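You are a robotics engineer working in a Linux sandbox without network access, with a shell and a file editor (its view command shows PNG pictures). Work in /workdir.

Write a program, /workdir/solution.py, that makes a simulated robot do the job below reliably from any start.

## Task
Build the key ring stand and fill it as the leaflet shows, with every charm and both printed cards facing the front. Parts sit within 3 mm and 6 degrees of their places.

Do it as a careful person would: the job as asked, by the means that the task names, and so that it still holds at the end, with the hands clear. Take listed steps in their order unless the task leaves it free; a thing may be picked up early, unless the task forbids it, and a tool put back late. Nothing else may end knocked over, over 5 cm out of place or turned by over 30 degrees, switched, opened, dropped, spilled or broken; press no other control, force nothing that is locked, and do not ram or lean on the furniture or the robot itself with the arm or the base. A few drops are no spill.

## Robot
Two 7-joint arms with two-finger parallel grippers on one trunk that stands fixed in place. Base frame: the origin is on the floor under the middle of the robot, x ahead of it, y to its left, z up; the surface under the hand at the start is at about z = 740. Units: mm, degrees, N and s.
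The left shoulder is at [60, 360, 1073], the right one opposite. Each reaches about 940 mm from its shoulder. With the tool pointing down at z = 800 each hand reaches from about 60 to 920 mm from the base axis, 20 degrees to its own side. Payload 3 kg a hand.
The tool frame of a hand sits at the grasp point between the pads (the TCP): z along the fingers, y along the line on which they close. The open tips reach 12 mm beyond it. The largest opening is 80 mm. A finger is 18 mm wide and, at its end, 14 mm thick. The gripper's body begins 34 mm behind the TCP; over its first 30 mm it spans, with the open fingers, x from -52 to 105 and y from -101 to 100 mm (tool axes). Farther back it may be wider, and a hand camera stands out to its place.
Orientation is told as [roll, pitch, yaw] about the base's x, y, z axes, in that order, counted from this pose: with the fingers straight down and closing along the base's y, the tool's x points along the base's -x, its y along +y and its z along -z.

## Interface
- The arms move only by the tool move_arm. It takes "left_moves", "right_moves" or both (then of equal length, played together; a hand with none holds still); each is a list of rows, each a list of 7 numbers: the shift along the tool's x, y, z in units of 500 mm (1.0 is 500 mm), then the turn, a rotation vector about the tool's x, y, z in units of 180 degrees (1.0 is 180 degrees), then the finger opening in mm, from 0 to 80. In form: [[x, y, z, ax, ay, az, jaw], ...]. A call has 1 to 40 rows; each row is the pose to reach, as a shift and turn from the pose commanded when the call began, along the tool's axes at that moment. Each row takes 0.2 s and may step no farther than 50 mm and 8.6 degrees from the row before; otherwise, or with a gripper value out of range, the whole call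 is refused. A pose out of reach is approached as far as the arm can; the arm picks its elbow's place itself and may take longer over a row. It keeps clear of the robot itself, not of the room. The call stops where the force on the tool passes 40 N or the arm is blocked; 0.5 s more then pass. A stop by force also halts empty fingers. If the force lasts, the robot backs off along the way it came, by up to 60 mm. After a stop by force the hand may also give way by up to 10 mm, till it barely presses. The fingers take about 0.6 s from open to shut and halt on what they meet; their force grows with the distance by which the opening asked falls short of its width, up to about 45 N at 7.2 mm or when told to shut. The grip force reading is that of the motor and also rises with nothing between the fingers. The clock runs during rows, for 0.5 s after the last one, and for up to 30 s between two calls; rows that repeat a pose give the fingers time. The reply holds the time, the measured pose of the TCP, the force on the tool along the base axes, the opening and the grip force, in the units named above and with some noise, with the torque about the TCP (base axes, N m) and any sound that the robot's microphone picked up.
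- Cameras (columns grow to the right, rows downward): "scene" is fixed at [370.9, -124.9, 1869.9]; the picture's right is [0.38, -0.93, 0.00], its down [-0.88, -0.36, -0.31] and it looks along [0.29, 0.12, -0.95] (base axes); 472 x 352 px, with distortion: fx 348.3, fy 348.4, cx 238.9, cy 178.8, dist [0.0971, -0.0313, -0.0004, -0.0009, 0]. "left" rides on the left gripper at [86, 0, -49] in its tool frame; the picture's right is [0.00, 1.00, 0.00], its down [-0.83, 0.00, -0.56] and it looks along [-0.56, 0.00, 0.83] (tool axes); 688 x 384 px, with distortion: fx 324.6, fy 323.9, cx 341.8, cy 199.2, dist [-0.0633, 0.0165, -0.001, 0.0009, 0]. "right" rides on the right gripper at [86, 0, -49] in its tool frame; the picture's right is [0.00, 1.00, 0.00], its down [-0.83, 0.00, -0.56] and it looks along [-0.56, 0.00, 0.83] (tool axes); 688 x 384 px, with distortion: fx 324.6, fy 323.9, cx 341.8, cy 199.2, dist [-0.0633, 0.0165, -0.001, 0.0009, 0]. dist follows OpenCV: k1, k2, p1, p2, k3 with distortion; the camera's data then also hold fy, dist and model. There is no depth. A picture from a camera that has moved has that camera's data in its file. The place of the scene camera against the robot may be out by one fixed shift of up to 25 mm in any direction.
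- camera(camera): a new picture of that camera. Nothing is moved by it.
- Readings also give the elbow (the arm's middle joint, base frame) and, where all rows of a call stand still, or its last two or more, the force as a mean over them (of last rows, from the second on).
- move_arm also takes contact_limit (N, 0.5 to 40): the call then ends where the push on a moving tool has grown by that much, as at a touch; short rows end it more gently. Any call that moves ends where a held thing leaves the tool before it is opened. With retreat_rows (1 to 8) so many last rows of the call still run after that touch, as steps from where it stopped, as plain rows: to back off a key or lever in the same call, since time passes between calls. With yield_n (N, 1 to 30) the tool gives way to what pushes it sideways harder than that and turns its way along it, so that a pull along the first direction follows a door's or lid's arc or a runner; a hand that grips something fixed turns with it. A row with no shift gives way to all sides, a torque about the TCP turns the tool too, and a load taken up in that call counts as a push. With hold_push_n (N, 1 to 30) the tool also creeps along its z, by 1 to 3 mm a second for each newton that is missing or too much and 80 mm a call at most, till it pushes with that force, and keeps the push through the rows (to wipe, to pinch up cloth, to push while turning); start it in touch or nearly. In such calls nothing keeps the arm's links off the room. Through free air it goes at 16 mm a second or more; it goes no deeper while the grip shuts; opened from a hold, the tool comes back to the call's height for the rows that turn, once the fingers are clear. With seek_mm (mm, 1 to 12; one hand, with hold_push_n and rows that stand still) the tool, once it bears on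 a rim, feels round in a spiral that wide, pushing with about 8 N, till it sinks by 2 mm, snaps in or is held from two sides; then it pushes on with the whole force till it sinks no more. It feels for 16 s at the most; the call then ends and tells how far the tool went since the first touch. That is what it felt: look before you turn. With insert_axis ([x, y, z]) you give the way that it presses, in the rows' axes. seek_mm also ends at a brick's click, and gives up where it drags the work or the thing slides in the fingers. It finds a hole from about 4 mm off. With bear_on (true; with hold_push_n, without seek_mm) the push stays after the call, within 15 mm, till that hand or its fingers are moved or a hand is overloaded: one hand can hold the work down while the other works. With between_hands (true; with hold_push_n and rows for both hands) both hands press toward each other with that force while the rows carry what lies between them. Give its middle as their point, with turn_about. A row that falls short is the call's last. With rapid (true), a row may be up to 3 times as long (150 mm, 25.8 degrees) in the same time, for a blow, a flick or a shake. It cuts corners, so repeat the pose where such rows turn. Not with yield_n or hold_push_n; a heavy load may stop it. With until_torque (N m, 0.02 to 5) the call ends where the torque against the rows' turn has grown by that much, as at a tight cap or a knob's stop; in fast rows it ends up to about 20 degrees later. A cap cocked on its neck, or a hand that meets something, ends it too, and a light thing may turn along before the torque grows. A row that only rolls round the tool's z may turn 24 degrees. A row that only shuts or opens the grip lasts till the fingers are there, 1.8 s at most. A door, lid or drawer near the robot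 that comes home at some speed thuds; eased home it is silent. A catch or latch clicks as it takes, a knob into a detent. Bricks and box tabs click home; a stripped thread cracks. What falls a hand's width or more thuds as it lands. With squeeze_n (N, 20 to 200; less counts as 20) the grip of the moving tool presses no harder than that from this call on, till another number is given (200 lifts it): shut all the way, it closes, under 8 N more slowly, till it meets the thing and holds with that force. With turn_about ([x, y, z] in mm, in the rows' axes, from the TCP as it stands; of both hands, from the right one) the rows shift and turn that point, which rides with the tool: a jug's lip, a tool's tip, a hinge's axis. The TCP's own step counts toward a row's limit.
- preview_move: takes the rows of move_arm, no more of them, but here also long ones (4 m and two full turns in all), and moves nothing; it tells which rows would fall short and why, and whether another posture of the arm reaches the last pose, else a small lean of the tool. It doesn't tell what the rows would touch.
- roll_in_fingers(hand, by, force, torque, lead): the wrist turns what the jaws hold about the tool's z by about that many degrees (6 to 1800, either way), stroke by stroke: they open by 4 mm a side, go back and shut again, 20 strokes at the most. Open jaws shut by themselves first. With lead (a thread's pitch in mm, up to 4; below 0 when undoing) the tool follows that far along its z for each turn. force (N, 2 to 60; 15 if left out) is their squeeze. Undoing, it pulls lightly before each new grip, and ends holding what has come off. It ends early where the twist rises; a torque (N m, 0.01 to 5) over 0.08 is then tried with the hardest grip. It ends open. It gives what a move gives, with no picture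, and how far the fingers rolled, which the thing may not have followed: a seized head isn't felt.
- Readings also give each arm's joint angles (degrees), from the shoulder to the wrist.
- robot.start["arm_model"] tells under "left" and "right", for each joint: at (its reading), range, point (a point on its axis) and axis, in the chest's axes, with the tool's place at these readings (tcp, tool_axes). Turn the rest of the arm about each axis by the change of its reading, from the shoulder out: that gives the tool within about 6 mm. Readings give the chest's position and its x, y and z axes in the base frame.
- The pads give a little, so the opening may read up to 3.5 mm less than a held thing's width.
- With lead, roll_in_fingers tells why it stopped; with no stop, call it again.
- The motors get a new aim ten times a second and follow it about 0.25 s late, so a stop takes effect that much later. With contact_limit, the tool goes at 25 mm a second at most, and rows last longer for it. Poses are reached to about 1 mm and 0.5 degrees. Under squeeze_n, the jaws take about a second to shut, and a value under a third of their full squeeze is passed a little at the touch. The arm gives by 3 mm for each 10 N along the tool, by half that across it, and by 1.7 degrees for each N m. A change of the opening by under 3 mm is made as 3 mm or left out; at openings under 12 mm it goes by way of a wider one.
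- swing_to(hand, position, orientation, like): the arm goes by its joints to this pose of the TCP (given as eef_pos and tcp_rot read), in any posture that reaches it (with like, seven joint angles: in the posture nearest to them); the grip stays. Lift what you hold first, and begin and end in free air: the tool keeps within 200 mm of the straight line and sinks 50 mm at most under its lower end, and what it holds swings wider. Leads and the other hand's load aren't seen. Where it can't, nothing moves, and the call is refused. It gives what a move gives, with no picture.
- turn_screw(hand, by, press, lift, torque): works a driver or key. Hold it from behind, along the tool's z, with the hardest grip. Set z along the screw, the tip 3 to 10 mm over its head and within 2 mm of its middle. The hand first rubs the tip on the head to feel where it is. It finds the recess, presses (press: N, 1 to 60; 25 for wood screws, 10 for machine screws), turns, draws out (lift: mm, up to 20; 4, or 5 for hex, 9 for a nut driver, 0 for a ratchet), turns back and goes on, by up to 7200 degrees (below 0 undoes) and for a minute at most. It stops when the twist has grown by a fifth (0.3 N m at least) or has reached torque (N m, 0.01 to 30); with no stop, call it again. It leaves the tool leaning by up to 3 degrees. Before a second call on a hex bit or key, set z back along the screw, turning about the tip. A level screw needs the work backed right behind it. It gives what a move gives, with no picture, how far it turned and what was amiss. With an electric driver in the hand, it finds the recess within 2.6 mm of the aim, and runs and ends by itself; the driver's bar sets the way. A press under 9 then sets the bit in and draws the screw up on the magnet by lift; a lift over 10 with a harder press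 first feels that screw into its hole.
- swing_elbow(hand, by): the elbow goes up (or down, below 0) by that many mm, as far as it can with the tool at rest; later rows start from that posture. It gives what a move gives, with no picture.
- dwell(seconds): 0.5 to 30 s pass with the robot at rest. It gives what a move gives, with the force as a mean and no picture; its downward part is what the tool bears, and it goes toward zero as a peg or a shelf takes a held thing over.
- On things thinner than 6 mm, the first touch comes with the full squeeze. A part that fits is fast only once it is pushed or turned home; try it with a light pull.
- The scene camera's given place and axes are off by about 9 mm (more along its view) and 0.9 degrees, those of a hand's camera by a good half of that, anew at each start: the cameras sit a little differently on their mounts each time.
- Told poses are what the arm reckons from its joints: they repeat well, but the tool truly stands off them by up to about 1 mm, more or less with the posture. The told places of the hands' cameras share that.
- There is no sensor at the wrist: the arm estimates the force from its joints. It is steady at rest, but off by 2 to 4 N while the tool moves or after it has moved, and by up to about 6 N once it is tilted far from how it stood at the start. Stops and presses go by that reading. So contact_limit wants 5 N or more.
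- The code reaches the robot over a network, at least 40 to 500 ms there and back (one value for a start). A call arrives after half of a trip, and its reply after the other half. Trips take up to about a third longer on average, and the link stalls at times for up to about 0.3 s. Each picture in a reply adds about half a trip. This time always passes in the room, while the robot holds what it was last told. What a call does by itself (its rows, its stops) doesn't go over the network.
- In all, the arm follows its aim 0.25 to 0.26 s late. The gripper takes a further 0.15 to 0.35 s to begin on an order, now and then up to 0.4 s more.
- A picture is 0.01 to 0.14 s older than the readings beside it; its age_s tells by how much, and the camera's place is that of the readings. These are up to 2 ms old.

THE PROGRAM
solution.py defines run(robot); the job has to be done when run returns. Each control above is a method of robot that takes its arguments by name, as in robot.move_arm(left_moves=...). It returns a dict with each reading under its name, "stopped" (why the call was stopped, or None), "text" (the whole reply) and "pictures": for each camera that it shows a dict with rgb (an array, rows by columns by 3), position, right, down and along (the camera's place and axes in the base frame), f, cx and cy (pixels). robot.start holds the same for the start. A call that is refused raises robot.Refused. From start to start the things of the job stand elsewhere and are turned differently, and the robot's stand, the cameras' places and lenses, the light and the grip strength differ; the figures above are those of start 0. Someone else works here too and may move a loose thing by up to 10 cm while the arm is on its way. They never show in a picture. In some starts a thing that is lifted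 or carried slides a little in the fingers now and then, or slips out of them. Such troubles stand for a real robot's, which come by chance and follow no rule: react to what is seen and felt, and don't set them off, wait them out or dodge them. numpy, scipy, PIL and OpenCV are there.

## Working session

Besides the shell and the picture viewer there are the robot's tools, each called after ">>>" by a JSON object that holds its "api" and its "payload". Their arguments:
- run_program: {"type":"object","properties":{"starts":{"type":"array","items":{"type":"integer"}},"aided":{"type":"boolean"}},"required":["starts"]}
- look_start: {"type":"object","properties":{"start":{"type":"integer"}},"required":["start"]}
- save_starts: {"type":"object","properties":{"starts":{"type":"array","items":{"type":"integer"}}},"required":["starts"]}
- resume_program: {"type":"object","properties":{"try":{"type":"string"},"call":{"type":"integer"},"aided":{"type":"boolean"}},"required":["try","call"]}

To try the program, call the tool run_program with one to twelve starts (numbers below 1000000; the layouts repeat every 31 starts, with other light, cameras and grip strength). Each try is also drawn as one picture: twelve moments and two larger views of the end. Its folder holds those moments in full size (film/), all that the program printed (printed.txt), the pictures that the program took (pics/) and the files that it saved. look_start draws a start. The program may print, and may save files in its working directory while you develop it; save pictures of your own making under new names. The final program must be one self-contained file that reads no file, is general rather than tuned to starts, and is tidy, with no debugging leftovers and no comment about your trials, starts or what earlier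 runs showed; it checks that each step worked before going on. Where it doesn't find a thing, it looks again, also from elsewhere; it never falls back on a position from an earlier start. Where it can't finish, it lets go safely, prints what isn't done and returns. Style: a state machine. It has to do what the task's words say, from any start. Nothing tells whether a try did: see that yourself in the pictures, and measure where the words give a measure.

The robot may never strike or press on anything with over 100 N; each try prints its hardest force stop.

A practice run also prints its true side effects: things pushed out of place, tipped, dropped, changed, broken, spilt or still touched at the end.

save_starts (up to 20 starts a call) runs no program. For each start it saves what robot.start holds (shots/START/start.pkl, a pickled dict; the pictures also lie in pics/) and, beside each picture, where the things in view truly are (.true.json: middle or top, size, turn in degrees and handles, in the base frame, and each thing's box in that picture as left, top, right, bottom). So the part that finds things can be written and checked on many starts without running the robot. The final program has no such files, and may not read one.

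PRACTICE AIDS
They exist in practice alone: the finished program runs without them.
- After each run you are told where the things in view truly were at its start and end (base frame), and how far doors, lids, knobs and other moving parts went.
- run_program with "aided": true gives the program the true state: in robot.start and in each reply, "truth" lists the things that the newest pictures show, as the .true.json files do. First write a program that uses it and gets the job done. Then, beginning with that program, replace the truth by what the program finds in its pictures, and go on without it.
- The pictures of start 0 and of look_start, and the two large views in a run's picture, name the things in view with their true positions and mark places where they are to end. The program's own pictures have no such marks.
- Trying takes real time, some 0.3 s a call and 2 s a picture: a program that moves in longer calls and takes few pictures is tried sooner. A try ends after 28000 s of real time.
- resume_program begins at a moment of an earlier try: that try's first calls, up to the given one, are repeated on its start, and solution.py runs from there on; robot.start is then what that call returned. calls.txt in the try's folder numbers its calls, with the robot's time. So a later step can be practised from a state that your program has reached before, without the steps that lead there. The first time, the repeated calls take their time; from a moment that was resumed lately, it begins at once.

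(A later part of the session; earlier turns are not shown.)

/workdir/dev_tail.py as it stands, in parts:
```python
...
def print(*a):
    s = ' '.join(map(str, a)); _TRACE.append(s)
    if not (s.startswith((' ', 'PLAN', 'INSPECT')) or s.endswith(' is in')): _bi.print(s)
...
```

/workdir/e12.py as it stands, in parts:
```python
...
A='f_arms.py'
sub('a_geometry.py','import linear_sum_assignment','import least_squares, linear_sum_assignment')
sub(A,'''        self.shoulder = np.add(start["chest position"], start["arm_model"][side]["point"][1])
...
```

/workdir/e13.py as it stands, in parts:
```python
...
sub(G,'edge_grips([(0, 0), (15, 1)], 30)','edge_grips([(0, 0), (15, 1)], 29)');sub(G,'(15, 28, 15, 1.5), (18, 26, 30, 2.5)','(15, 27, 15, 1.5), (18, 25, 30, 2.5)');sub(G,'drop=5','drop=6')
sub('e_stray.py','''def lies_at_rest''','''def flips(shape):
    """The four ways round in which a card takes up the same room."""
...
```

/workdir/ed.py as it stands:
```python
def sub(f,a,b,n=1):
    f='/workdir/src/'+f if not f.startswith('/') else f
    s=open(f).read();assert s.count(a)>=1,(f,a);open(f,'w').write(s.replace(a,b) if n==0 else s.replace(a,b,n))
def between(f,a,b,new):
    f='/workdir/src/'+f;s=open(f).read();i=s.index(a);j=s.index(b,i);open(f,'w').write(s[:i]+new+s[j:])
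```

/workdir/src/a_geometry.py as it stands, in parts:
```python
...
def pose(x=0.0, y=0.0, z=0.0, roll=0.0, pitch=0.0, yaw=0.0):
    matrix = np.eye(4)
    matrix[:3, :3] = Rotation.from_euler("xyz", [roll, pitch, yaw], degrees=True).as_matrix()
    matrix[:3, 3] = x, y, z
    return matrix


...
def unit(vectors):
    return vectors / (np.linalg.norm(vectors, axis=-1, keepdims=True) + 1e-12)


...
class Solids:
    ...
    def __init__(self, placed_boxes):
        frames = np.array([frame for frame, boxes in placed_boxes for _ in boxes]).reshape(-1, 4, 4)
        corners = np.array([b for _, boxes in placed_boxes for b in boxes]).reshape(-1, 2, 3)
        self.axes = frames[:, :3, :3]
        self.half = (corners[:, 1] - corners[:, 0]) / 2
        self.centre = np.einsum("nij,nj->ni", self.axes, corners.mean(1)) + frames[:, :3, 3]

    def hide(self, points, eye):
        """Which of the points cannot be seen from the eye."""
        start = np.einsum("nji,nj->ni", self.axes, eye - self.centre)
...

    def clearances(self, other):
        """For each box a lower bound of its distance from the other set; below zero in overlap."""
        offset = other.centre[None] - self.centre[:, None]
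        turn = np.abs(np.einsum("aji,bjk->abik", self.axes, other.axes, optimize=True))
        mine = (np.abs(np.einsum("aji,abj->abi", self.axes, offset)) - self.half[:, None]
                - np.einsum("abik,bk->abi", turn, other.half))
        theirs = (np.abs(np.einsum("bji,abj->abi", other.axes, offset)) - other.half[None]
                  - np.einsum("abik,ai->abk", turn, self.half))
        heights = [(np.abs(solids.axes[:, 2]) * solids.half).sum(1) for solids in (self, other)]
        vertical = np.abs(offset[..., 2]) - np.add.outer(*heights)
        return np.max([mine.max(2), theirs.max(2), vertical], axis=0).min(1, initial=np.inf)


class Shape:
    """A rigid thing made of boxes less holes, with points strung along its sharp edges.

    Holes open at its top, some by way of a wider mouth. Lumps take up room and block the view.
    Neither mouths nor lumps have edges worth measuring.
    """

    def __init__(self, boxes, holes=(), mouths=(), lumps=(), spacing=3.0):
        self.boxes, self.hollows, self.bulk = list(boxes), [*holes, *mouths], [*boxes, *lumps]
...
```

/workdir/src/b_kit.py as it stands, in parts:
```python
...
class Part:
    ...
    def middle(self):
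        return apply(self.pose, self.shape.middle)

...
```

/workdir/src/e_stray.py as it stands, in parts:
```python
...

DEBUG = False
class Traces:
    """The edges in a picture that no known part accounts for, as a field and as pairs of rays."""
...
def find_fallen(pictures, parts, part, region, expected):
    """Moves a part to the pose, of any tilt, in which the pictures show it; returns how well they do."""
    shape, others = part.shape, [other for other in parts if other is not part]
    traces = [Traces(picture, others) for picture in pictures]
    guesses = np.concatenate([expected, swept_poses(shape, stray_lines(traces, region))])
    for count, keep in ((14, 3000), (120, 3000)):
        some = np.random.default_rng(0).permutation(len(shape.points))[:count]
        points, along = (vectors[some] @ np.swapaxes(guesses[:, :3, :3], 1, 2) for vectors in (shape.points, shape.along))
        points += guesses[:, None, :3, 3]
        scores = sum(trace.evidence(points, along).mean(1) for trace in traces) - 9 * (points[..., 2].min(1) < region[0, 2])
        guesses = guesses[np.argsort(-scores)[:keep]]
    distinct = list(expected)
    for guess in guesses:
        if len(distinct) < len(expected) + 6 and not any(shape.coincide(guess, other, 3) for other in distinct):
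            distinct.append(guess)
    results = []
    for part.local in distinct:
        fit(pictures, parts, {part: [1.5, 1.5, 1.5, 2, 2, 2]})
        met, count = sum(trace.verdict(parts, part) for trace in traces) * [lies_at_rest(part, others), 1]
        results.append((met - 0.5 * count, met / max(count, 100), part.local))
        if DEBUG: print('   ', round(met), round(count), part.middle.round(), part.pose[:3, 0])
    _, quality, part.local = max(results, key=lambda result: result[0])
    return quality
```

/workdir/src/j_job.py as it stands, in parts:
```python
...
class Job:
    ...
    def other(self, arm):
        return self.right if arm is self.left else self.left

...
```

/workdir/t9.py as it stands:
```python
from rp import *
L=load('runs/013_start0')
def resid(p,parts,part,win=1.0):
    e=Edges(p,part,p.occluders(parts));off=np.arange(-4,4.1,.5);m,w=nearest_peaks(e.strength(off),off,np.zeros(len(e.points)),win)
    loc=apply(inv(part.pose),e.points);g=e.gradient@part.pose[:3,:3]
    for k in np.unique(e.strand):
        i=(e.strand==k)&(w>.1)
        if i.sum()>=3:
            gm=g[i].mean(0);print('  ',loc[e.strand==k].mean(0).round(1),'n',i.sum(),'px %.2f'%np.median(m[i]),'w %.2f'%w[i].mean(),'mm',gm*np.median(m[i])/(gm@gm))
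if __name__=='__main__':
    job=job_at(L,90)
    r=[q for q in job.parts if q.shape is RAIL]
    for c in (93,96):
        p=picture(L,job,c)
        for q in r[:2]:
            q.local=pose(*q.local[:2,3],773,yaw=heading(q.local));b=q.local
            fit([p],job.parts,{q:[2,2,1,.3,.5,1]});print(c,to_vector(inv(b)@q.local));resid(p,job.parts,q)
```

```bash
cd /workdir && cat src/c_vision.py src/d_search.py; cat mk.py dev_tail.py t35.py t36.py ed.py hook_drop.py hook_over.py
```

```text
# -------------------------------------------------------------------------------------- vision

def told_pose(data):
    """The pose of a camera as the robot tells it."""
    matrix = pose(*data["position"])
    axes = np.array([data["right"], data["down"], data["along"]], float).T
    matrix[:3, :3] = Rotation.from_matrix(axes).as_matrix()
    return matrix


class Picture:
    """A picture of a hand camera, placed by the arm's own readings and the camera's fitted mount."""

    def __init__(self, data, arm, watched=()):
        self.arm, self.hand = arm, arm.pose
        self.hands = [each.fingers() for each in (arm, *watched)]
        self.rgb = data["rgb"].astype(np.float32)
        self.focal = np.array([data["f"], data.get("fy", data["f"])])
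        self.centre = np.array([data["cx"], data["cy"]])
        self.distortion = data.get("dist", np.zeros(5))
        smooth = cv2.GaussianBlur(self.rgb, (0, 0), 0.6)
        self.slopes = [cv2.Sobel(smooth, cv2.CV_32F, *order, scale=1 / 8) for order in ((1, 0), (0, 1))]

    @property
    def camera(self):
        return self.hand @ self.arm.mount

    def project(self, points):
        """Pixel places of points, and whether they lie in the picture."""
        local = apply(inv(self.camera), points)
        depth = np.maximum(local[..., 2], 1.0)
        x, y = np.clip(local[..., 0] / depth, -3, 3), np.clip(local[..., 1] / depth, -3, 3)
        k1, k2, p1, p2, k3 = self.distortion
        r = x * x + y * y
        radial = 1 + r * (k1 + r * (k2 + r * k3))
        bent = np.stack([x * radial + 2 * p1 * x * y + p2 * (r + 2 * x * x),
                         y * radial + 2 * p2 * x * y + p1 * (r + 2 * y * y)], -1)
        pixels = bent * self.focal + self.centre
        size = np.array(self.rgb.shape[1::-1])
        return pixels, (local[..., 2] > 10) & ((pixels > 3) & (pixels < size - 4)).all(-1) & (r < 2)

    def rays(self, pixels):
        """The directions in which these pixels look."""
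        lens = np.array([[self.focal[0], 0, self.centre[0]], [0, self.focal[1], self.centre[1]], [0, 0, 1]])
        flat = cv2.undistortPoints(pixels.reshape(-1, 1, 2).astype(float), lens, np.array(self.distortion, float))
        return unit(np.insert(flat.reshape(pixels.shape), 2, 1, axis=-1)) @ self.camera[:3, :3].T

    @property
    def fingers_row(self):
        """The row of the picture at which the fingers begin."""
        return int(self.project(apply(self.hand, np.array([9.0, 0, 13])))[0][1])

    def occluders(self, parts):
        return Solids(self.hands + [(part.pose, part.shape.bulk) for part in parts if part.shape is not BOARD])


def sample(image, pixels, method=cv2.INTER_LINEAR):
    pixels = pixels.astype(np.float32)
    return cv2.remap(image, pixels[..., 0], pixels[..., 1], method, borderMode=cv2.BORDER_REPLICATE)


class Edges:
    """The edge points of one part that a picture should show, and how they move in it."""

    def __init__(self, picture, part, occluders):
        self.picture, self.part = picture, part
        shape, frame, eye = part.shape, part.pose, picture.camera[:3, 3]
        sight = apply(inv(frame), eye) - shape.points
        scale = picture.focal[0] / np.linalg.norm(sight, axis=1)
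        facing = np.einsum("nfk,nk->nf", shape.normals, unit(sight))
        wide_faces = (facing * shape.widths * scale[:, None] > 2.5).all(1)
        outline = (facing > 0).sum(1) == 1
        sideways = np.abs((unit(sight) * shape.along).sum(1)) < 0.96
        points = apply(frame, shape.points)
        keep = np.flatnonzero((outline | wide_faces) & sideways & picture.project(points)[1])
        keep = keep[~occluders.hide(apply(frame, shape.lookouts[keep]), eye)]
        self.points, self.strand = points[keep], shape.strand[keep]
        self.trust = 2 / (1 + np.bincount(self.strand, minlength=1)[self.strand] / 8)   # one edge's points err alike
        self.pixels = picture.project(self.points)[0]
        motion = np.stack([picture.project(self.points + 0.01 * axis)[0] - self.pixels for axis in np.eye(3)], -1)
        self.tangent = unit(np.einsum("nik,nk->ni", motion, shape.along[keep] @ frame[:3, :3].T))
        self.normal = self.tangent[:, ::-1] * [1, -1]
        self.gradient = np.einsum("ni,nik->nk", self.normal, motion) / 0.01

    def jacobian(self, frame):
        """Pixels across the edge for each mm and degree of motion in the given frame."""
        turning = np.radians(np.cross(self.points - frame[:3, 3], self.gradient))
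        return np.c_[self.gradient @ frame[:3, :3], turning @ frame[:3, :3]]

    def strength(self, offsets):
        """How strong a like-directed edge is at these offsets across each point, from 0 to 1."""
        if not len(self.points):
            return np.zeros((0, len(offsets)))
        pixels = self.pixels[:, None] + offsets[:, None] * self.normal[:, None]
        du, dv = (sample(slope, pixels, cv2.INTER_CUBIC) for slope in self.picture.slopes)
        across, along = (np.linalg.norm(du * way[:, None, :1] + dv * way[:, None, 1:], axis=2)
                         for way in (self.normal, self.tangent))
        contrast = np.maximum(np.sqrt(np.maximum(across ** 2 - 2 * along ** 2, 0)) - 1.0, 0)
        return contrast / (contrast + 8.0)

    def hits(self, play=0.0):
        """For each point, whether the picture has an edge on it, give or take play mm."""
        offsets, window = np.arange(-7, 7.1, 0.5), np.hypot(1, play * np.linalg.norm(self.gradient, axis=1))
        measured, weight = nearest_peaks(self.strength(offsets), offsets, 0 * window, window[:, None])
        return (np.abs(measured) < window) & (weight > 0.15)


def nearest_peaks(strength, offsets, expected, window):
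    """For each point the offset and strength of the best edge near the expected offset."""
    before, here, after = strength[:, :-2], strength[:, 1:-1], strength[:, 2:]
    merit = np.where((here > before) & (here >= after), here, 0)
    merit = merit * np.exp(-0.5 * ((offsets[1:-1] - expected[:, None]) / window) ** 2)
    rows, best = np.arange(len(strength)), merit.argmax(1)
    a, b, c = before[rows, best], here[rows, best], after[rows, best]
    between = np.clip(0.5 * (a - c) / np.minimum(a - 2 * b + c, -1e-9), -0.5, 0.5)
    found = merit[rows, best] > 0.02
    return offsets[1 + best] + between * (offsets[1] - offsets[0]), np.where(found, b, 0)


def best_step(jacobian, strength, offsets):
    """Searches the whole range of doubt (one unit per unknown) for the step that meets most edges."""
    random = np.random.default_rng(0)
    rows = random.permutation(len(jacobian))[:700]
    jacobian, strength = jacobian[rows], strength[rows]
    mean, spread = np.zeros(jacobian.shape[1]), np.eye(jacobian.shape[1])
    for blur in (4, 3, 3, 2, 2, 1, 1):
        steps = random.multivariate_normal(mean, spread, 1200)
        columns = np.rint((steps @ jacobian.T - offsets[0]) / (offsets[1] - offsets[0])).astype(int)
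        met = gaussian_filter1d(strength, blur, axis=1)[np.arange(len(rows)), columns.clip(0, len(offsets) - 1)]
        elite = steps[np.argsort(0.2 * (steps ** 2).sum(1) - met.sum(1))[:30]]
        mean, spread = elite.mean(0), 2 * np.cov(elite.T) + 1e-4 * np.eye(len(mean))
    return elite[0]


def fit(pictures, parts, doubts, camera_doubt=None, search=True):
    """Moves parts, each with all that rides on it, until their edges lie on those of the pictures.

    doubts maps each free part to the likely error of its pose along and about its own axes. With
    camera_doubt the mount of the pictures' camera is fitted along with them.
    """
    arm, free = pictures[0].arm, list(doubts)
    priors = [part.local for part in free] + [arm.mount]
    scale = np.concatenate([*doubts.values(), np.zeros(6) if camera_doubt is None else camera_doubt])
    total = np.zeros(len(scale))
    for searching in ([True] if search else []) + [False, False]:
        found, blocks = [], []
        for picture in pictures:
            occluders = picture.occluders(parts)
            for part in parts:
                if any(part.rides_on(mover) for mover in free):
                    edges = Edges(picture, part, occluders)
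                    found.append(edges)
                    blocks.append(np.hstack([edges.jacobian(mover.pose) * part.rides_on(mover) for mover in free]
                                            + [-edges.jacobian(picture.camera)]))
        jacobian = np.vstack(blocks) * scale
        if len(jacobian) < 6:
            return
        reach = np.clip(3 * np.percentile(np.linalg.norm(jacobian, axis=1), 90), 6, 45) if searching else 6
        offsets = np.arange(-reach, reach, 0.5)
        strength = np.vstack([edges.strength(offsets) for edges in found])
        trust = np.concatenate([edges.trust for edges in found])
        step = best_step(jacobian, strength * trust[:, None], offsets) if searching else np.zeros(len(scale))
        for window in (2.0, 1.5, 1.0, 1.0):
            measured, weight = nearest_peaks(strength, offsets, jacobian @ step, window)
            weight = trust * weight / (1 + (2 * (measured - jacobian @ step) / window) ** 2)
            normal = jacobian.T @ (jacobian * weight[:, None]) + np.eye(len(scale))
            step = np.linalg.solve(normal, jacobian.T @ (weight * measured) - total)
        total += step
        *locals_, arm.mount = (prior @ from_vector(change)
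                               for prior, change in zip(priors, (total * scale).reshape(-1, 6)))
        for part, local in zip(free, locals_):
            part.local = local


def support(pictures, parts, wanted, play=0.0, fewest=10):
    """The share of the wanted parts' visible edges that the pictures show."""
    hits = np.concatenate([Edges(picture, part, picture.occluders(parts)).hits(play) for picture in pictures for part in wanted])
    return float(hits.mean()) if len(hits) >= fewest else 0.0


# ------------------------------------------------------------------- finding things on the table

TABLE = np.array([[490.0, -560.0], [900.0, 520.0]])     # where the middle of a thing may lie


def ramp(values, start, end):
    return np.clip((values - start) / (end - start), 0, 1)


def local_contrast(brightness, width, full):
    level = np.log(brightness + 10)
    return np.tanh((level - cv2.GaussianBlur(level, (0, 0), width)) / full)


def light_wood(red, green, blue):
    return local_contrast(red + green, 6, 0.15)


def white(red, green, blue):
    return np.maximum(local_contrast(blue, 30, 0.6), 0) * ramp(blue / red, 0.62, 0.75)


def teal(red, green, blue):
    return ramp(red / green, 0.78, 0.62) * ramp(blue / green, 0.6, 0.75) * ramp(blue / green, 1.3, 1.15)


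def card_colour(red, green, blue):
    return np.max([ramp(green / red, 0.55, 0.42), ramp(blue / red, 1.3, 1.55),
                   ramp(blue / green, 0.42, 0.3) * ramp(green / red, 0.7, 0.76)], axis=0)


def grid_probes(weight, xs, ys, zs):
    return np.array([(*point, weight) for point in itertools.product(xs, ys, zs)])


@dataclass
class Pattern:
    """What a thing looks like: a colour measure, and weighted points at which to read it."""
    measure: callable
    probes: np.ndarray
    height: float
    yaws: np.ndarray
    room: tuple = (15, 15)      # no second find this near to the first, along its x and y


def base_pattern():
    """The top is lighter than its holes and than what lies around it."""
    on_top = np.flatnonzero(BASE.normals[:, :, 2].max(1) > 0)[::4]
    points, outward = BASE.points[on_top], BASE.normals[on_top].sum(1) * [1, 1, 0]
    beside = np.where(BASE.widths[on_top, :1] == ENDLESS, 1.5, 3.0)
    probes = [np.c_[points - 3 * outward, np.ones(len(points))], np.c_[points + beside * outward, -np.ones(len(points))]]
    return Pattern(light_wood, np.vstack(probes), DECK_Z, np.arange(-90, 90, 2.0))


def rail_pattern():
    ys = np.arange(-115, 116, 10.0)
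    probes = [grid_probes(1, (-9, 9), ys, [-8]), grid_probes(-0.7, (-25, 25), ys, [-8]),
              grid_probes(-1, (-9, 9), (-136, -128, 128, 136), [-8])]
    return Pattern(white, np.vstack(probes), BOARD_Z + 24, np.arange(-90, 90, 2.0), room=(22, 200))


def holder_pattern():
    xs, ys = np.arange(-64, 65, 8.0), (90, 20)
    probes = [grid_probes(1, xs, ys, [8]), grid_probes(1, xs[xs > -20], ys, [34]), grid_probes(2, xs[xs > 28], ys, [62]),
              grid_probes(-0.5, xs, (110, 55, 0), [8]), grid_probes(-2, xs[xs < -28], ys, [62])]
    return Pattern(teal, np.vstack(probes), DECK_Z, np.arange(-180, 180, 4.0))


def rack_pattern():
    xs, ys, heights = np.array(RACK_ROWS[:3]) - 2, np.add.outer(RACK_COLUMNS, (-17, 17)).ravel(), (12, 32, 48)
    probes = [grid_probes(1, xs, ys, heights), grid_probes(-1, xs - 20, ys, [32]), grid_probes(-1, xs + 20, ys, [32]),
              grid_probes(-2, xs, (-135, -64, 0, 64, 135), [48])]
    return Pattern(card_colour, np.vstack(probes), BOARD_Z + 19, np.arange(-45, 46, 3.0))


PATTERNS = {BASE: base_pattern(), RAIL: rail_pattern(), HOLDER: holder_pattern(), RACK: rack_pattern()}


def plan_view(pictures, images, xs, ys, z):
    """The mean of the images, each drawn onto the level plane at height z."""
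    points = np.stack([*np.meshgrid(xs, ys, indexing="ij"), np.full((len(xs), len(ys)), z)], -1)
    total, count = 0.0, 0.5
    for picture, image in zip(pictures, images):
        pixels, inside = picture.project(points)
        inside &= pixels[..., 1] < picture.fingers_row
        total, count = total + sample(image, pixels) * inside, count + inside
    return (total / count).astype(np.float32)


def candidates(pictures, pattern, region, count):
    """The level poses within the region at which the pictures best show the pattern."""
    cell = 2.5
    rim = int(np.linalg.norm(pattern.probes[:, :2], axis=1).max() / cell) + 2
    xs, ys = (np.arange(low - rim * cell, high + rim * cell, cell) for low, high in region.T)
    images = [pattern.measure(*np.moveaxis(cv2.GaussianBlur(p.rgb, (0, 0), 0.8) + 3, 2, 0)) for p in pictures]
    layers = {z: plan_view(pictures, images, xs, ys, pattern.height + z) for z in set(pattern.probes[:, 2])}
    size = len(xs) - 2 * rim, len(ys) - 2 * rim
    best, best_yaw = np.full(size, -np.inf), np.zeros(size)
    for yaw in pattern.yaws:
        score = np.zeros(size, np.float32)
        cells = np.rint(apply(pose(yaw=yaw), pattern.probes[:, :3])[:, :2] / cell).astype(int) + rim
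        for (i, j), (z, weight) in zip(cells, pattern.probes[:, 2:]):
            score += float(weight) * layers[z][i:i + size[0], j:j + size[1]]
        best_yaw[score > best] = yaw
        best = np.maximum(best, score)
    places = np.stack([*np.meshgrid(xs[rim:-rim], ys[rim:-rim], indexing="ij"), np.zeros(size)], -1)
    found = []
    for _ in range(count):
        peak = np.unravel_index(best.argmax(), size)
        found.append(pose(*places[peak][:2], pattern.height, yaw=best_yaw[peak]))
        best[(np.abs(apply(inv(found[-1]), places)[..., :2]) < pattern.room).all(-1)] = -np.inf
    return found


def settle(pictures, parts, part, guess):
    """Fits a loose part from a rough guess, and returns how well the pictures bear it out.

    The search cannot tell a base from one turned round, or a flat rail from one rolled on an edge.
    """
    family = [other for other in parts if other.rides_on(part)]
    doubt = [4, 4, 3, 0.8, 8, 1.5] if part.shape is RAIL else [6, 6, 0.7, 0.15, 0.15, 1.5]
    results = []
    for roll in (0, -20, 20) if part.shape is RAIL else (0,):
        part.local = guess @ pose(z=-12 - abs(roll) / 7, pitch=roll) @ pose(z=12)
        fit(pictures, parts, {part: doubt})
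        for turn in (0, 180) if part.shape is BASE else (0,):
            part.local = part.local @ pose(yaw=turn)
            results.append((support(pictures, parts, family, fewest=100), part.local))
    quality, part.local = max(results, key=lambda result: result[0])
    return quality


def face_colour(pictures, parts, part):
    """The colour of the bare card of a key ring, as shares of red, green and blue."""
    spots = grid_probes(0, (-1.2, 1.2), (-18, -14, 14, 18), np.arange(8, 43, 5.0))[:, :3]
    seen = []
    for picture in pictures:
        eye = picture.camera[:3, 3]
        sight = unit(apply(inv(part.pose), eye) - spots)
        points = apply(part.pose, spots)
        pixels, inside = picture.project(points)
        clear = inside & (sight[:, 0] * np.sign(spots[:, 0]) > 0.15) & ~picture.occluders(parts).hide(points, eye)
        seen.extend(sample(picture.rgb, pixels[None])[0, clear])
    return np.median(seen / (np.sum(seen, axis=1, keepdims=True) + 1), axis=0) if len(seen) >= 8 else None


"""mk.py [final] | [stop N] [resume RUNDIR CALL] [hook FILE]"""
import sys,glob,pickle,base64
src=''.join(open(f).read() for f in sorted(glob.glob('/workdir/src/[a-y]_*.py')))
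a=sys.argv[1:]
if 'final' not in a:
    cfg=''
    if 'stop' in a: cfg+=f"_STOP_AFTER = {a[a.index('stop')+1]}\n"
    if 'hook' in a: cfg+=open(a[a.index('hook')+1]).read()+'\n'
    if 'resume' in a:
        d,c=a[a.index('resume')+1:][:2];L=pickle.load(open(d+'/log.pkl','rb'))
        print('snapshots at',list(L['snaps']))
        st=dict(L['log'][0][2]);st['pictures']={k:{kk:vv for kk,vv in v.items() if kk!='rgb'} for k,v in st['pictures'].items()}
        cfg+='_RESUME = %r\n'%base64.b64encode(pickle.dumps(dict(start=st,snap=L['snaps'][int(c)],call=int(c)))).decode()
    src+=open('/workdir/dev_tail.py').read().replace('#CONFIG\n',cfg)
open('/workdir/solution.py','w').write(src)


# ================= development wrapper =================
import pickle as _pickle, base64 as _b64, time as _time, traceback as _tb
np.set_printoptions(precision=2, suppress=True, linewidth=200)
import builtins as _bi
_TRACE = []
def print(*a):
    s = ' '.join(map(str, a)); _TRACE.append(s)
    if not (s.startswith((' ', 'PLAN', 'INSPECT')) or s.endswith(' is in')): _bi.print(s)
_SHAPES = {k: v for k, v in globals().items() if isinstance(v, Shape)}
class _Logged:
    def __init__(s, robot, start):
        s.robot, s.start, s.log, s.t, s.last = robot, start, [('start', None, start)], 0, 'left'
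        s.Refused = robot.Refused
    def err(s, a, r, rows):
        arm = getattr(s.job, a); T = tool(*r[a + '_eef_pos'], *r[a + '_tcp_rot']); aim = arm.aim
        if rows: aim = aim @ from_vector(np.array(rows[-1][:6]) * np.repeat([500, 180], 3))
        return np.r_[(T - aim)[:3, 3], to_vector(T @ inv(aim))[3:]].round(1)
    def __getattr__(s, name):
        def call(**k):
            r = getattr(s.robot, name)(**k); s.log.append((name, k, r)); s.t = r.get('time', s.t)
            if name != 'camera':
                side = [a for a in ('left', 'right') if a + '_moves' in k] or [k.get('hand', 'left')]
                if name == 'dwell': side = [s.last]
                s.last = side[-1]
                a = side[0]; rows = k.get(a + '_moves', [])
                snd = [l for l in r['text'].split('\n') if 'sound' in l.lower() or 'reach' in l.lower()]
                print(f"    #{len(s.log)-1+_OFFSET} {s.t:.0f}s {name[:4]} {''.join(x[0] for x in side)} n{len(rows)}", np.array(r[a + '_eef_pos']), 'e', s.err(a, r, rows), 'F', np.array(r[a + '_wrist_force']).round(1),
                      'gap', r[a + '_finger_gap'], r[a + '_grasp_force'], r['stopped'] or '', *snd)
            else:
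                print(f"    #{len(s.log)-1+_OFFSET} cam {k['camera']}")
            return r
        return call
def _snapshot(job):
    def ref(c):
        if c is None: return None
        for a in job.arms:
            if c is a.grasp: return a.side
        return job.parts.index(c)
    simple = {k: v for k, v in vars(job).items() if isinstance(v, (int, float, bool, str, np.ndarray, type(None)))}
    return dict(parts=[(p.name, [k for k, v in _SHAPES.items() if v is p.shape][0], p.local, ref(p.carrier), p.lean) for p in job.parts],
                seats={s.label: ref(s.part) if s.part in job.parts else 0 for s in job.seats if s.part}, fallen=[p.fallen for p in job.parts],
                origins=[p.origin and (p.origin.local, p.origin.host and ref(p.origin.host.part)) for p in job.parts], found=[ref(p) for p in job.just_found], simple=simple,
                arms=[{k: v for k, v in vars(a).items() if isinstance(v, (int, float, np.ndarray))} for a in job.arms])
def _restore(job, snap):
    job.parts = [Part(n, _SHAPES[s], np.eye(4)) for n, s, *_ in snap['parts']]
    for p, (n, s, local, c, lean) in zip(job.parts, snap['parts']):
        p.local, p.lean, p.carrier = local, lean, None if c is None else job.parts[c]
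    vars(job).update(snap['simple'])
    job.base = job.parts[0]; job.rack = [p for p in job.parts if p.shape is RACK][0]
    job.board = next((p for p in job.parts if p.shape is BOARD), None) or Part('board', BOARD, levelled(job.rack) @ RACK_TO_BOARD)
    job.seats = leaflet(job.base)
    if isinstance(snap['seats'], list):
        old = [s.label for s in job.seats[:8]] + [f'{c} key ring in row {r}' for c, r in zip('yellow blue red white red red white white blue blue yellow yellow'.split(), '111123322332')]
        snap = dict(snap, seats={l: k for l, k in zip(old, snap['seats']) if k is not None})
    for s in job.seats: s.part = job.parts[snap['seats'][s.label]] if s.label in snap['seats'] else None
    for p, f, o in zip(job.parts, snap.get('fallen', []), snap.get('origins', [])):
        p.fallen = f; p.origin = o and Seat('former place', p.name, o[0], None if o[1] is None else Seat('', '', None, part=job.parts[o[1]]))
    job.just_found = [job.parts[k] for k in snap.get('found', [])]
    for a, d in zip(job.arms, snap['arms']): vars(a).update(d)
    if job.board not in job.parts: job.parts.insert(1, job.board)
_fit, _support = fit, support
def fit(pictures, parts, doubts, *a, **k):
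    before = {p: p.pose for p in doubts}
    r = _fit(pictures, parts, doubts, *a, **k)
    if _VERBOSE[0]:
        for p in doubts: print('      fit', p.name, to_vector(inv(before[p]) @ p.pose))
    return r
def support(pictures, parts, wanted, *a, **k):
    r = _support(pictures, parts, wanted, *a, **k)
    if _VERBOSE[0]: print('      support', wanted[0].name, np.round(r, 2))
    return r
_astray = Job.astray
def _astray2(self, picture, parts):
    if len(parts) > 1:
        v = _VERBOSE[0]; _VERBOSE[0] = False
        self.measure(picture, self.base)
        for seat in self.seats:
            if seat.part in parts:
                found, quality = self.seen_pose(picture, seat.part)
                print("INSPECT", seat.label, to_vector(inv(seat.part.pose) @ found).round(1), round(quality, 2))
        r = _astray(self, picture, parts); _VERBOSE[0] = v
        return r
    return _astray(self, picture, parts)
Job.astray = _astray2
_face_forward = face_forward
def face_forward(card, counts):
    print('      lettering', counts.tolist()); _face_forward(card, counts)
_VERBOSE = [False]; _OFFSET = 0; _RESUME = None; _STOP_AFTER = None; _HOOK = None
#CONFIG
def run(robot):
    global _OFFSET
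    snaps = {}
    res = _pickle.loads(_b64.b64decode(_RESUME)) if _RESUME else None
    R = _Logged(robot, res['start'] if res else robot.start)
    job = R.job = Job(R)
    if res:
        _restore(job, res['snap']); _OFFSET = res['call']
    count = [0]
    for st in State:
        def wrap(name, f):
            def g():
                if name == 'survey' and res and not snaps:
                    return State.CHOOSE
                _VERBOSE[0] = name != 'survey'
                if name == 'choose':
                    try: snaps[len(R.log) - 1 + _OFFSET] = _snapshot(job)
                    except Exception as e: print('no snapshot', e)
                    count[0] += 1
                    if _STOP_AFTER and count[0] > _STOP_AFTER: return None
                print(f"  [{name}]")
                r = f()
                if name == 'recover':
                    p = job.plan.part; print('FOUND', p.name, 'fallen' if p.fallen else 'seated', p.middle.round(), 'x', p.pose[:3, 0], 'z', p.pose[:3, 2])
                if r in (State.TAKE, State.PICK_UP, State.HAND_OVER) or name == 'regrip':
                    p = job.relay if r is State.HAND_OVER else job.plan
                    print(f"PLAN @{len(R.log)-1+_OFFSET}", p.arm.side, p.part.name, '->', p.seat.label if p.seat else 'drag' if p.drag else 'free',
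                          np.round(p.grip.pose[:3, 3]), p.grip.pose[:3, 2], p.grip.width)
                return r
            return g
        setattr(job, st.value, wrap(st.value, getattr(job, st.value)))
    if _HOOK: _HOOK(job, R)
    try:
        job.run()
    except Exception:
        print(_tb.format_exc())
    finally:
        if getattr(robot, 'replay', False) is not True:
            _pickle.dump(dict(log=R.log, snaps=snaps, offset=_OFFSET, resumed=res), open('log.pkl', 'wb'))
        print('END', R.t)
        if getattr(robot, 'replay', False) is not True: open('trace.txt', 'w').write('\n'.join(_TRACE) + '\n')
    return job
from rp import *
def scene(f):
    d,s=pickle.load(open(f,'rb'));L=load(d);job=Job(Dummy(L['log'][0][2]));restore(job,s);return job,job.just_found[0]
if __name__=='__main__':
  for f in sys.argv[1:]:
    job,part=scene(f)
    if part.shape not in CARDS: continue
    t=time.time();a=best_plan(job.parts,pick_ups(job.arms,job.parts,part),[]);t1=time.time();b=best_plan(job.parts,scoops(job.arms,job.parts,part),[])
    print(f[5:-4],part.name,part.middle.round(),part.pose[:3,0],'| grip',a and (a.arm.side,a.grip.width,a.taking[:3,2]),'| scoop',b and (b.arm.side,b.opening,b.entry[:3,3].round(),b.entry[:3,2],b.taking[:3,3].round()),'%.0f+%.0fs'%(t1-t,time.time()-t1))
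from t35 import *
names=['f']*6+['body','bump','cam','brk','wrist','top']
def why(job,part,T,gap):
    H=Solids([(T,hand_boxes(gap))]);best=(99,)
    for p in job.parts:
        if p is not part:
            c=H.clearances(Solids([(p.pose,p.shape.bulk)]))
            if c.min()<best[0]: best=(round(float(c.min()),1),names[c.argmin()],p.name)
    return best
if __name__=='__main__':
  job,card=scene(sys.argv[1]);parts=job.parts
  print([(p.name,p.middle.round().tolist()) for p in parts if p.shape in CARDS and np.linalg.norm(p.middle-card.middle)<130])
  corners, solids, itself = card.shape.boxes[0], obstacles(parts, card), Solids([(card.pose, card.shape.bulk)])
  half, up = np.ptp(corners, axis=0) / 2, np.sign(card.pose[2, 0]) * np.eye(3)[0]
  for outward in (*np.eye(3)[1:], *-np.eye(3)[1:]):
        edge = frame_of(corners.mean(0) + outward * half - up, up, -outward)
        length, span = 2 * np.abs(outward) @ half, np.abs(edge[:3, 0]) @ half - 8
        lying = card.pose @ edge
        slope, askew = np.degrees([np.arctan2(-lying[2, 2], lying[2, 1]), np.arcsin(lying[2, 0])])
        print('edge',lying[:3,3].round(),'slope',round(slope),'askew',round(askew));R=[]
        for lean, aside, twist, opening, turn in itertools.product((26, 18, 10), np.linspace(-span, span, 5), askew*np.array([1,-1,0,2]), (18, 30), (0, 180)):
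            rise = 90 - lean - slope
            def hand(lifted, inward, bite, off_pad=opening / 2):
                return (lying @ pose(z=length, roll=lifted) @ pose(aside, 0, inward - length, roll=rise - lifted)@ pose(0, off_pad, pitch=twist) @ pose(z=bite - 12, yaw=turn))
            T=hand(0,-4,4);R.append((room(solids,[T],opening)[0],lean,round(aside),round(twist),opening,turn,T))
        for r in sorted(R,key=lambda r:-r[0])[:3]: print('   ',r[1:-1],why(job,card,r[-1],r[4]),'self',room(itself,[r[-1]],r[4]).round(1),r[-1][:3,2],[round(a.margin(r[-1])) for a in job.arms])
def sub(f,a,b,n=1):
    f='/workdir/src/'+f if not f.startswith('/') else f
    s=open(f).read();assert s.count(a)>=1,(f,a);open(f,'w').write(s.replace(a,b) if n==0 else s.replace(a,b,n))
def between(f,a,b,new):
    f='/workdir/src/'+f;s=open(f).read();i=s.index(a);j=s.index(b,i);open(f,'w').write(s[:i]+new+s[j:])
def _drop(job, R, row):
    """practice only: opens the fingers in the given row of the carry"""
    arm, seat, part = job.plan.arm, job.plan.seat, job.plan.part
    goal = raised(seat.pose @ inv(arm.grasp.local @ part.local), seat.depth + HOVER)
    path = arm.path(*plan_route(arm, job.parts, goal, arm.gap))[:row + 4]
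    rows = [[*map(float, to_vector(inv(arm.aim) @ t) / np.repeat([500, 180], 3)), 0.0 if k < row else float(job.plan.opening)] for k, t in enumerate(path)]
    arm.read(R.move_arm(**{arm.side + '_moves': rows})); arm.aim = path[-1]
    arm.move(jaw=0)
    print('DROPPED', part.name, 'row', row, 'at', path[min(row + 1, len(path) - 1)][:3, 3].round())
    raise Stopped('artificial drop')
def _HOOK(job, R):
    rng = np.random.default_rng(_SEED + int(R.start['left_eef_pos'][0] * 10))
    inner = job.set_in; dropped = []
    which = _WHICH(rng)
    def set_in():
        part = job.plan.part
        if part in dropped or not which(part, len(dropped)): return inner()
        dropped.append(part)
        _drop(job, R, int(rng.integers(*_ROWS)))
    job.set_in = set_in
def _HOOK(job, R):
    inner = job.take; once = []
    def take():
        r = inner()
        if r is State.SET_IN:
            once[:] = [1]
            return State.EXAMINE if job.plan.part.shape in CARDS else State.REGRIP
        return r
    job.take = take
    real = settings
    def fake(plan, seats):
        if once: return []
        return real(plan, seats)
    globals()['settings'] = fake
    inner2 = job.hand_over
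    def hand_over():
        once[:] = []
        return inner2()
    job.hand_over = hand_over
```

```bash
cd /workdir && cat rp.py dryall.sh | head -80 && python - <<'E'
from ed import *
sub('e_stray.py','DEBUG = False\n','')
sub('e_stray.py',"        if DEBUG: print('   ', round(met), round(count), part.middle.round(), part.pose[:3, 0])\n",'')
between('a_geometry.py','    def clearances(self, other):','class Shape:','''    def clearances(self, other):
        """For each box a lower bound of its distance from the other set; below zero in overlap."""
        def gaps(ways, a, b):
            return (np.abs(ways @ (other.centre[b] - self.centre[a])[..., None])
                    - np.abs(ways @ self.axes[a]) @ self.half[a, :, None]
                    - np.abs(ways @ other.axes[b]) @ other.half[b, :, None]).max((1, 2))

        apart = (np.abs(other.centre - self.centre[:, None]) - other.extent - self.extent[:, None]).max(2)
        a, b = np.nonzero(apart < 25)
        mine, theirs = np.swapaxes(self.axes[a], 1, 2), np.swapaxes(other.axes[b], 1, 2)
        across = unit(np.cross(mine[:, :, None], theirs[:, None]).reshape(-1, 9, 3) + 1e-6)
        apart[a, b] = np.maximum(apart[a, b], gaps(np.hstack([mine, theirs, across]), a, b))
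        return apart.min(1, initial=np.inf)


''')
sub('a_geometry.py','''+ frames[:, :3, 3]

    def hide''','''+ frames[:, :3, 3]
        self.extent = np.einsum("nij,nj->ni", np.abs(self.axes), self.half)

    def hide''')
E
time sh dryall.sh 2>&1 | tail -40
```

```text
# offline replay of a logged run with the current sources
from devlib import *
def load(d): return pickle.load(open(d+'/log.pkl','rb'))
exec(open('/workdir/dev_tail.py').read().split('_fit, _support = fit')[0].replace("globals().items()","list(globals().items())"))
import builtins;print=builtins.print
class Dummy:
    Refused=KeyError
    def __init__(s,start): s.start=start
def job_at(L,call):
    job=Job(Dummy(L['log'][0][2]));_restore(job,L['snaps'][call]);return job
def reply(L,call): return L['log'][call-L['offset']][2]
def picture(L,job,call):
    side=L['log'][call-L['offset']][1]['camera'];arm=job.left if side=='left' else job.right
    for c in range(call,L['offset'],-1):
        if L['log'][c-L['offset']][0]!='camera': arm.read(reply(L,c));break
    return Picture(reply(L,call)['pictures'][side],arm)
def resurvey(L):
    """survey with the current sources from the logged pictures"""
    class Rep:
        Refused=KeyError
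        def __init__(s): s.start=L['log'][0][2];s.i=0
        def __getattr__(s,name):
            def f(**k):
                while True:
                    s.i+=1;n,a,r=L['log'][s.i]
                    if n==name: return r
            return f
    job=Job(Rep());job.survey();return job
def gam(im,g=.7): return (255*(im/255.)**g).astype(np.uint8)
def both(p,parts,s,crop=None,only=None):
    a=overlay(p,parts,s=s,crop=crop,only=only);r=overlay(p,parts,s=s,crop=crop,only=[Part('',SIDE,pose(z=1e5))])
    return gam(np.hstack([r,a]) if a.shape[1]<=900 else np.vstack([r,a]))
restore=_restore;snapshot=_snapshot
export OMP_NUM_THREADS=1 OPENBLAS_NUM_THREADS=1 Q=1; seq 0 30 | xargs -P 2 -I{} sh -c 'echo {} $(python t15.py {} 2>&1 | grep -E "TROUBLE|ops|Error" | head -2)' | sort -n | cut -c1-110 | awk '{printf "%s | ", $0} END {print ""}' | sed 's/worst room.margin//g'
0 AttributeError: 'NoneType' object has no attribute 'pose' | 1 AttributeError: 'NoneType' object has no attribute 'pose' | 2 AttributeError: 'NoneType' object has no attribute 'pose' | 3 AttributeError: 'NoneType' object has no attribute 'pose' | 4 AttributeError: 'NoneType' object has no attribute 'pose' | 5 AttributeError: 'NoneType' object has no attribute 'pose' | 6 AttributeError: 'NoneType' object has no attribute 'pose' | 7 AttributeError: 'NoneType' object has no attribute 'pose' | 8 AttributeError: 'NoneType' object has no attribute 'pose' | 9 AttributeError: 'NoneType' object has no attribute 'pose' | 10 AttributeError: 'NoneType' object has no attribute 'pose' | 11 AttributeError: 'NoneType' object has no attribute 'pose' | 12 AttributeError: 'NoneType' object has no attribute 'pose' | 13 AttributeError: 'NoneType' object has no attribute 'pose' | 14 AttributeError: 'NoneType' object has no attribute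 'pose' | 15 AttributeError: 'NoneType' object has no attribute 'pose' | 16 AttributeError: 'NoneType' object has no attribute 'pose' | 17 AttributeError: 'NoneType' object has no attribute 'pose' | 18 AttributeError: 'NoneType' object has no attribute 'pose' | 19 AttributeError: 'NoneType' object has no attribute 'pose' | 20 AttributeError: 'NoneType' object has no attribute 'pose' | 21 AttributeError: 'NoneType' object has no attribute 'pose' | 22 AttributeError: 'NoneType' object has no attribute 'pose' | 23 AttributeError: 'NoneType' object has no attribute 'pose' | 24 AttributeError: 'NoneType' object has no attribute 'pose' | 25 AttributeError: 'NoneType' object has no attribute 'pose' | 26 AttributeError: 'NoneType' object has no attribute 'pose' | 27 AttributeError: 'NoneType' object has no attribute 'pose' | 28 AttributeError: 'NoneType' object has no attribute 'pose' | 29 AttributeError: 'NoneType' object has no attribute 'pose' | 30 AttributeError: 'NoneType' object has no attribute 'pose' | 
real	0m10.705s
user	0m18.953s
sys	0m1.517s
```

```bash
cd /workdir && cat t15.py devlib.py; grep -n "def " t14.py t13.py 2>/dev/null | head
```

```text
# dry run of all plans from the true layouts
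from t6 import *
import os
def layout(st):
    T=truth(st);D=pickle.load(open(f'shots/{st}/start.pkl','rb'));job=Job(Replay([D]))
    dx=50 if st in(3,8,13,17,18,25) else 0;dy=50 if st in(5,13,18,24) else -50 if st in(3,8,12,19) else 0
    b=[t for t in T if 'stand base' in t['name']][0]
    job.base=job.add('base',BASE,pose(*b['centre'][:2],DECK_Z,yaw=b['yaw']+90))
    h=job.add('parts holder',HOLDER,pose(795+dx,-320+dy,DECK_Z))
    for y in(90,20): job.add('side',SIDE,pose(0,y),h)
    job.add('post',POST,pose(0,-60,yaw=90),h)
    job.rack=job.add('card rack',RACK,pose(702.5+dx,270+dy,768))
    names=['sign','price card']+[dict(b='blue',w='white',y='yellow',r='red')[c] for c in 'bwyrrywbwbry']
    for n,s,(x,y,_) in zip(names,[SIGN,PRICE_CARD]+12*[KEY_RING],RACK_SLOTS): job.add(n,s,pose(x,y,2),job.rack,CARD_LEAN if s is KEY_RING else 0)
    R=[t for t in T if 'rail' in t['name']]
    if len(R)!=3: print('rails seen',len(R))
    for t in R: job.add('rail',RAIL,pose(*t['centre'][:2],773,yaw=t['yaw']+90))
    for k in range(len(R),3): job.add('rail',RAIL,pose(686-57*(k-len(R))+dx,-325+dy,773))
    job.left.wall=job.rack.pose[1,3]+RACK_TO_WALL
    job.site=building_site(job.base,job.rack,job.parts,job.left)
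    job.seats=leaflet(job.base);return job
if __name__=='__main__':
    for st in map(int,sys.argv[1:]):
        print(st);dry(layout(st),len(sys.argv)==2 and not os.environ.get("Q"))
import pickle,glob,json,time,sys,re
import numpy as np,cv2
np.set_printoptions(precision=2,suppress=True,linewidth=170)
for _f in sorted(glob.glob('/workdir/src/[a-y]_*.py')): exec(compile(open(_f).read(),_f,'exec'))
class FakeArm:
    def __init__(s,side,st,gap=12):
        s.side=side;s.calibration=np.eye(4);s.gap=gap
        s.mount=inv(tool(*st[side+'_eef_pos'],*st[side+'_tcp_rot']))@told_pose(st['pictures'][side])
def loadlog(path,skip=0):
    log=pickle.load(open(path,'rb'));A={s:FakeArm(s,log[0]) for s in('left','right')}
    return [Picture(r['pictures'][s],A[s]) for r in log[skip:] for s in A if s in r.get('pictures',{})],A
def overlay(p,parts,s=2,only=None,crop=None):
    im=cv2.resize(p.rgb.clip(0,255).astype(np.uint8),None,fx=s,fy=s,interpolation=cv2.INTER_CUBIC);occ=p.occluders(parts)
    off=np.arange(-3,3.1,.5)
    for part in only or parts:
        e=Edges(p,part,occ);st=e.strength(off);m,w=nearest_peaks(st,off,np.zeros(len(st)),1.)
        for q,ok in zip(e.pixels,(abs(m)<1)&(w>.15)):
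            cv2.circle(im,tuple(np.round(((q+.5)*s-.5)*16).astype(int).tolist()),12,(0,255,0) if ok else (255,0,255),-1,cv2.LINE_AA,4)
    if crop: im=im[int(crop[1]*s):int(crop[3]*s),int(crop[0]*s):int(crop[2]*s)]
    return im
def save(n,im): cv2.imwrite(n,np.ascontiguousarray(im[:,:,::-1]) if im.ndim==3 else im)
def tile(ims,c=2):
    ims=list(ims)+[ims[0]*0]*(-len(ims)%c)
    return np.vstack([np.hstack(ims[i:i+c]) for i in range(0,len(ims),c)])
def truth(start):
    T={}
    for f in glob.glob(f'/workdir/shots/{start%31}/pics/*.true.json'):
        for t in json.load(open(f))['things']: T[(t['name'],tuple(t['centre']))]=t
    return list(T.values())
def ortho(p,frame,w,h,s=2):
    g=np.stack(np.meshgrid(np.arange(-w*s,w*s)/s,np.arange(-h*s,h*s)/s,indexing='xy'),-1);g=np.concatenate([g,0*g[...,:1]],-1)
    px,ok=p.project(apply(frame,g));return (sample(p.rgb,px,cv2.INTER_CUBIC)*ok[...,None]).clip(0,255).astype(np.uint8)
def calibrated(st,run='011'):
    P,A=loadlog(f'runs/{run}_start{st}/log.pkl',1)
    t=[t for t in truth(st) if 'stand base' in t['name']][0]
    for side in A:
        base=Part('base',BASE,pose(t['centre'][0],t['centre'][1],DECK_Z,yaw=t['yaw']+90))
        Q=[p for p in P if p.arm.side==side]
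        for k in (1,0): fit(Q,[base],{base:[4,4,.3,.05,.05,1.5]},[4,4,8,.5,.5,.5],search=k)
    return P,A,base
def gridded(im,w,h,s,step=10):
    im=im.copy()
    for k in range(-30,31):
        u=int((k*step+w)*s);v=int((k*step+h)*s)
        if 0<=u<im.shape[1]: im[:6,u]=(0,255,255);im[::4,u]=(0,255,255) if k%5==0 else im[::4,u]
        if 0<=v<im.shape[0]: im[v,:6]=(0,255,255);im[v,::4]=(0,255,255) if k%5==0 else im[v,::4]
    return im
t13.py:9:    def f(p): keep.update(p);fk(p)
```

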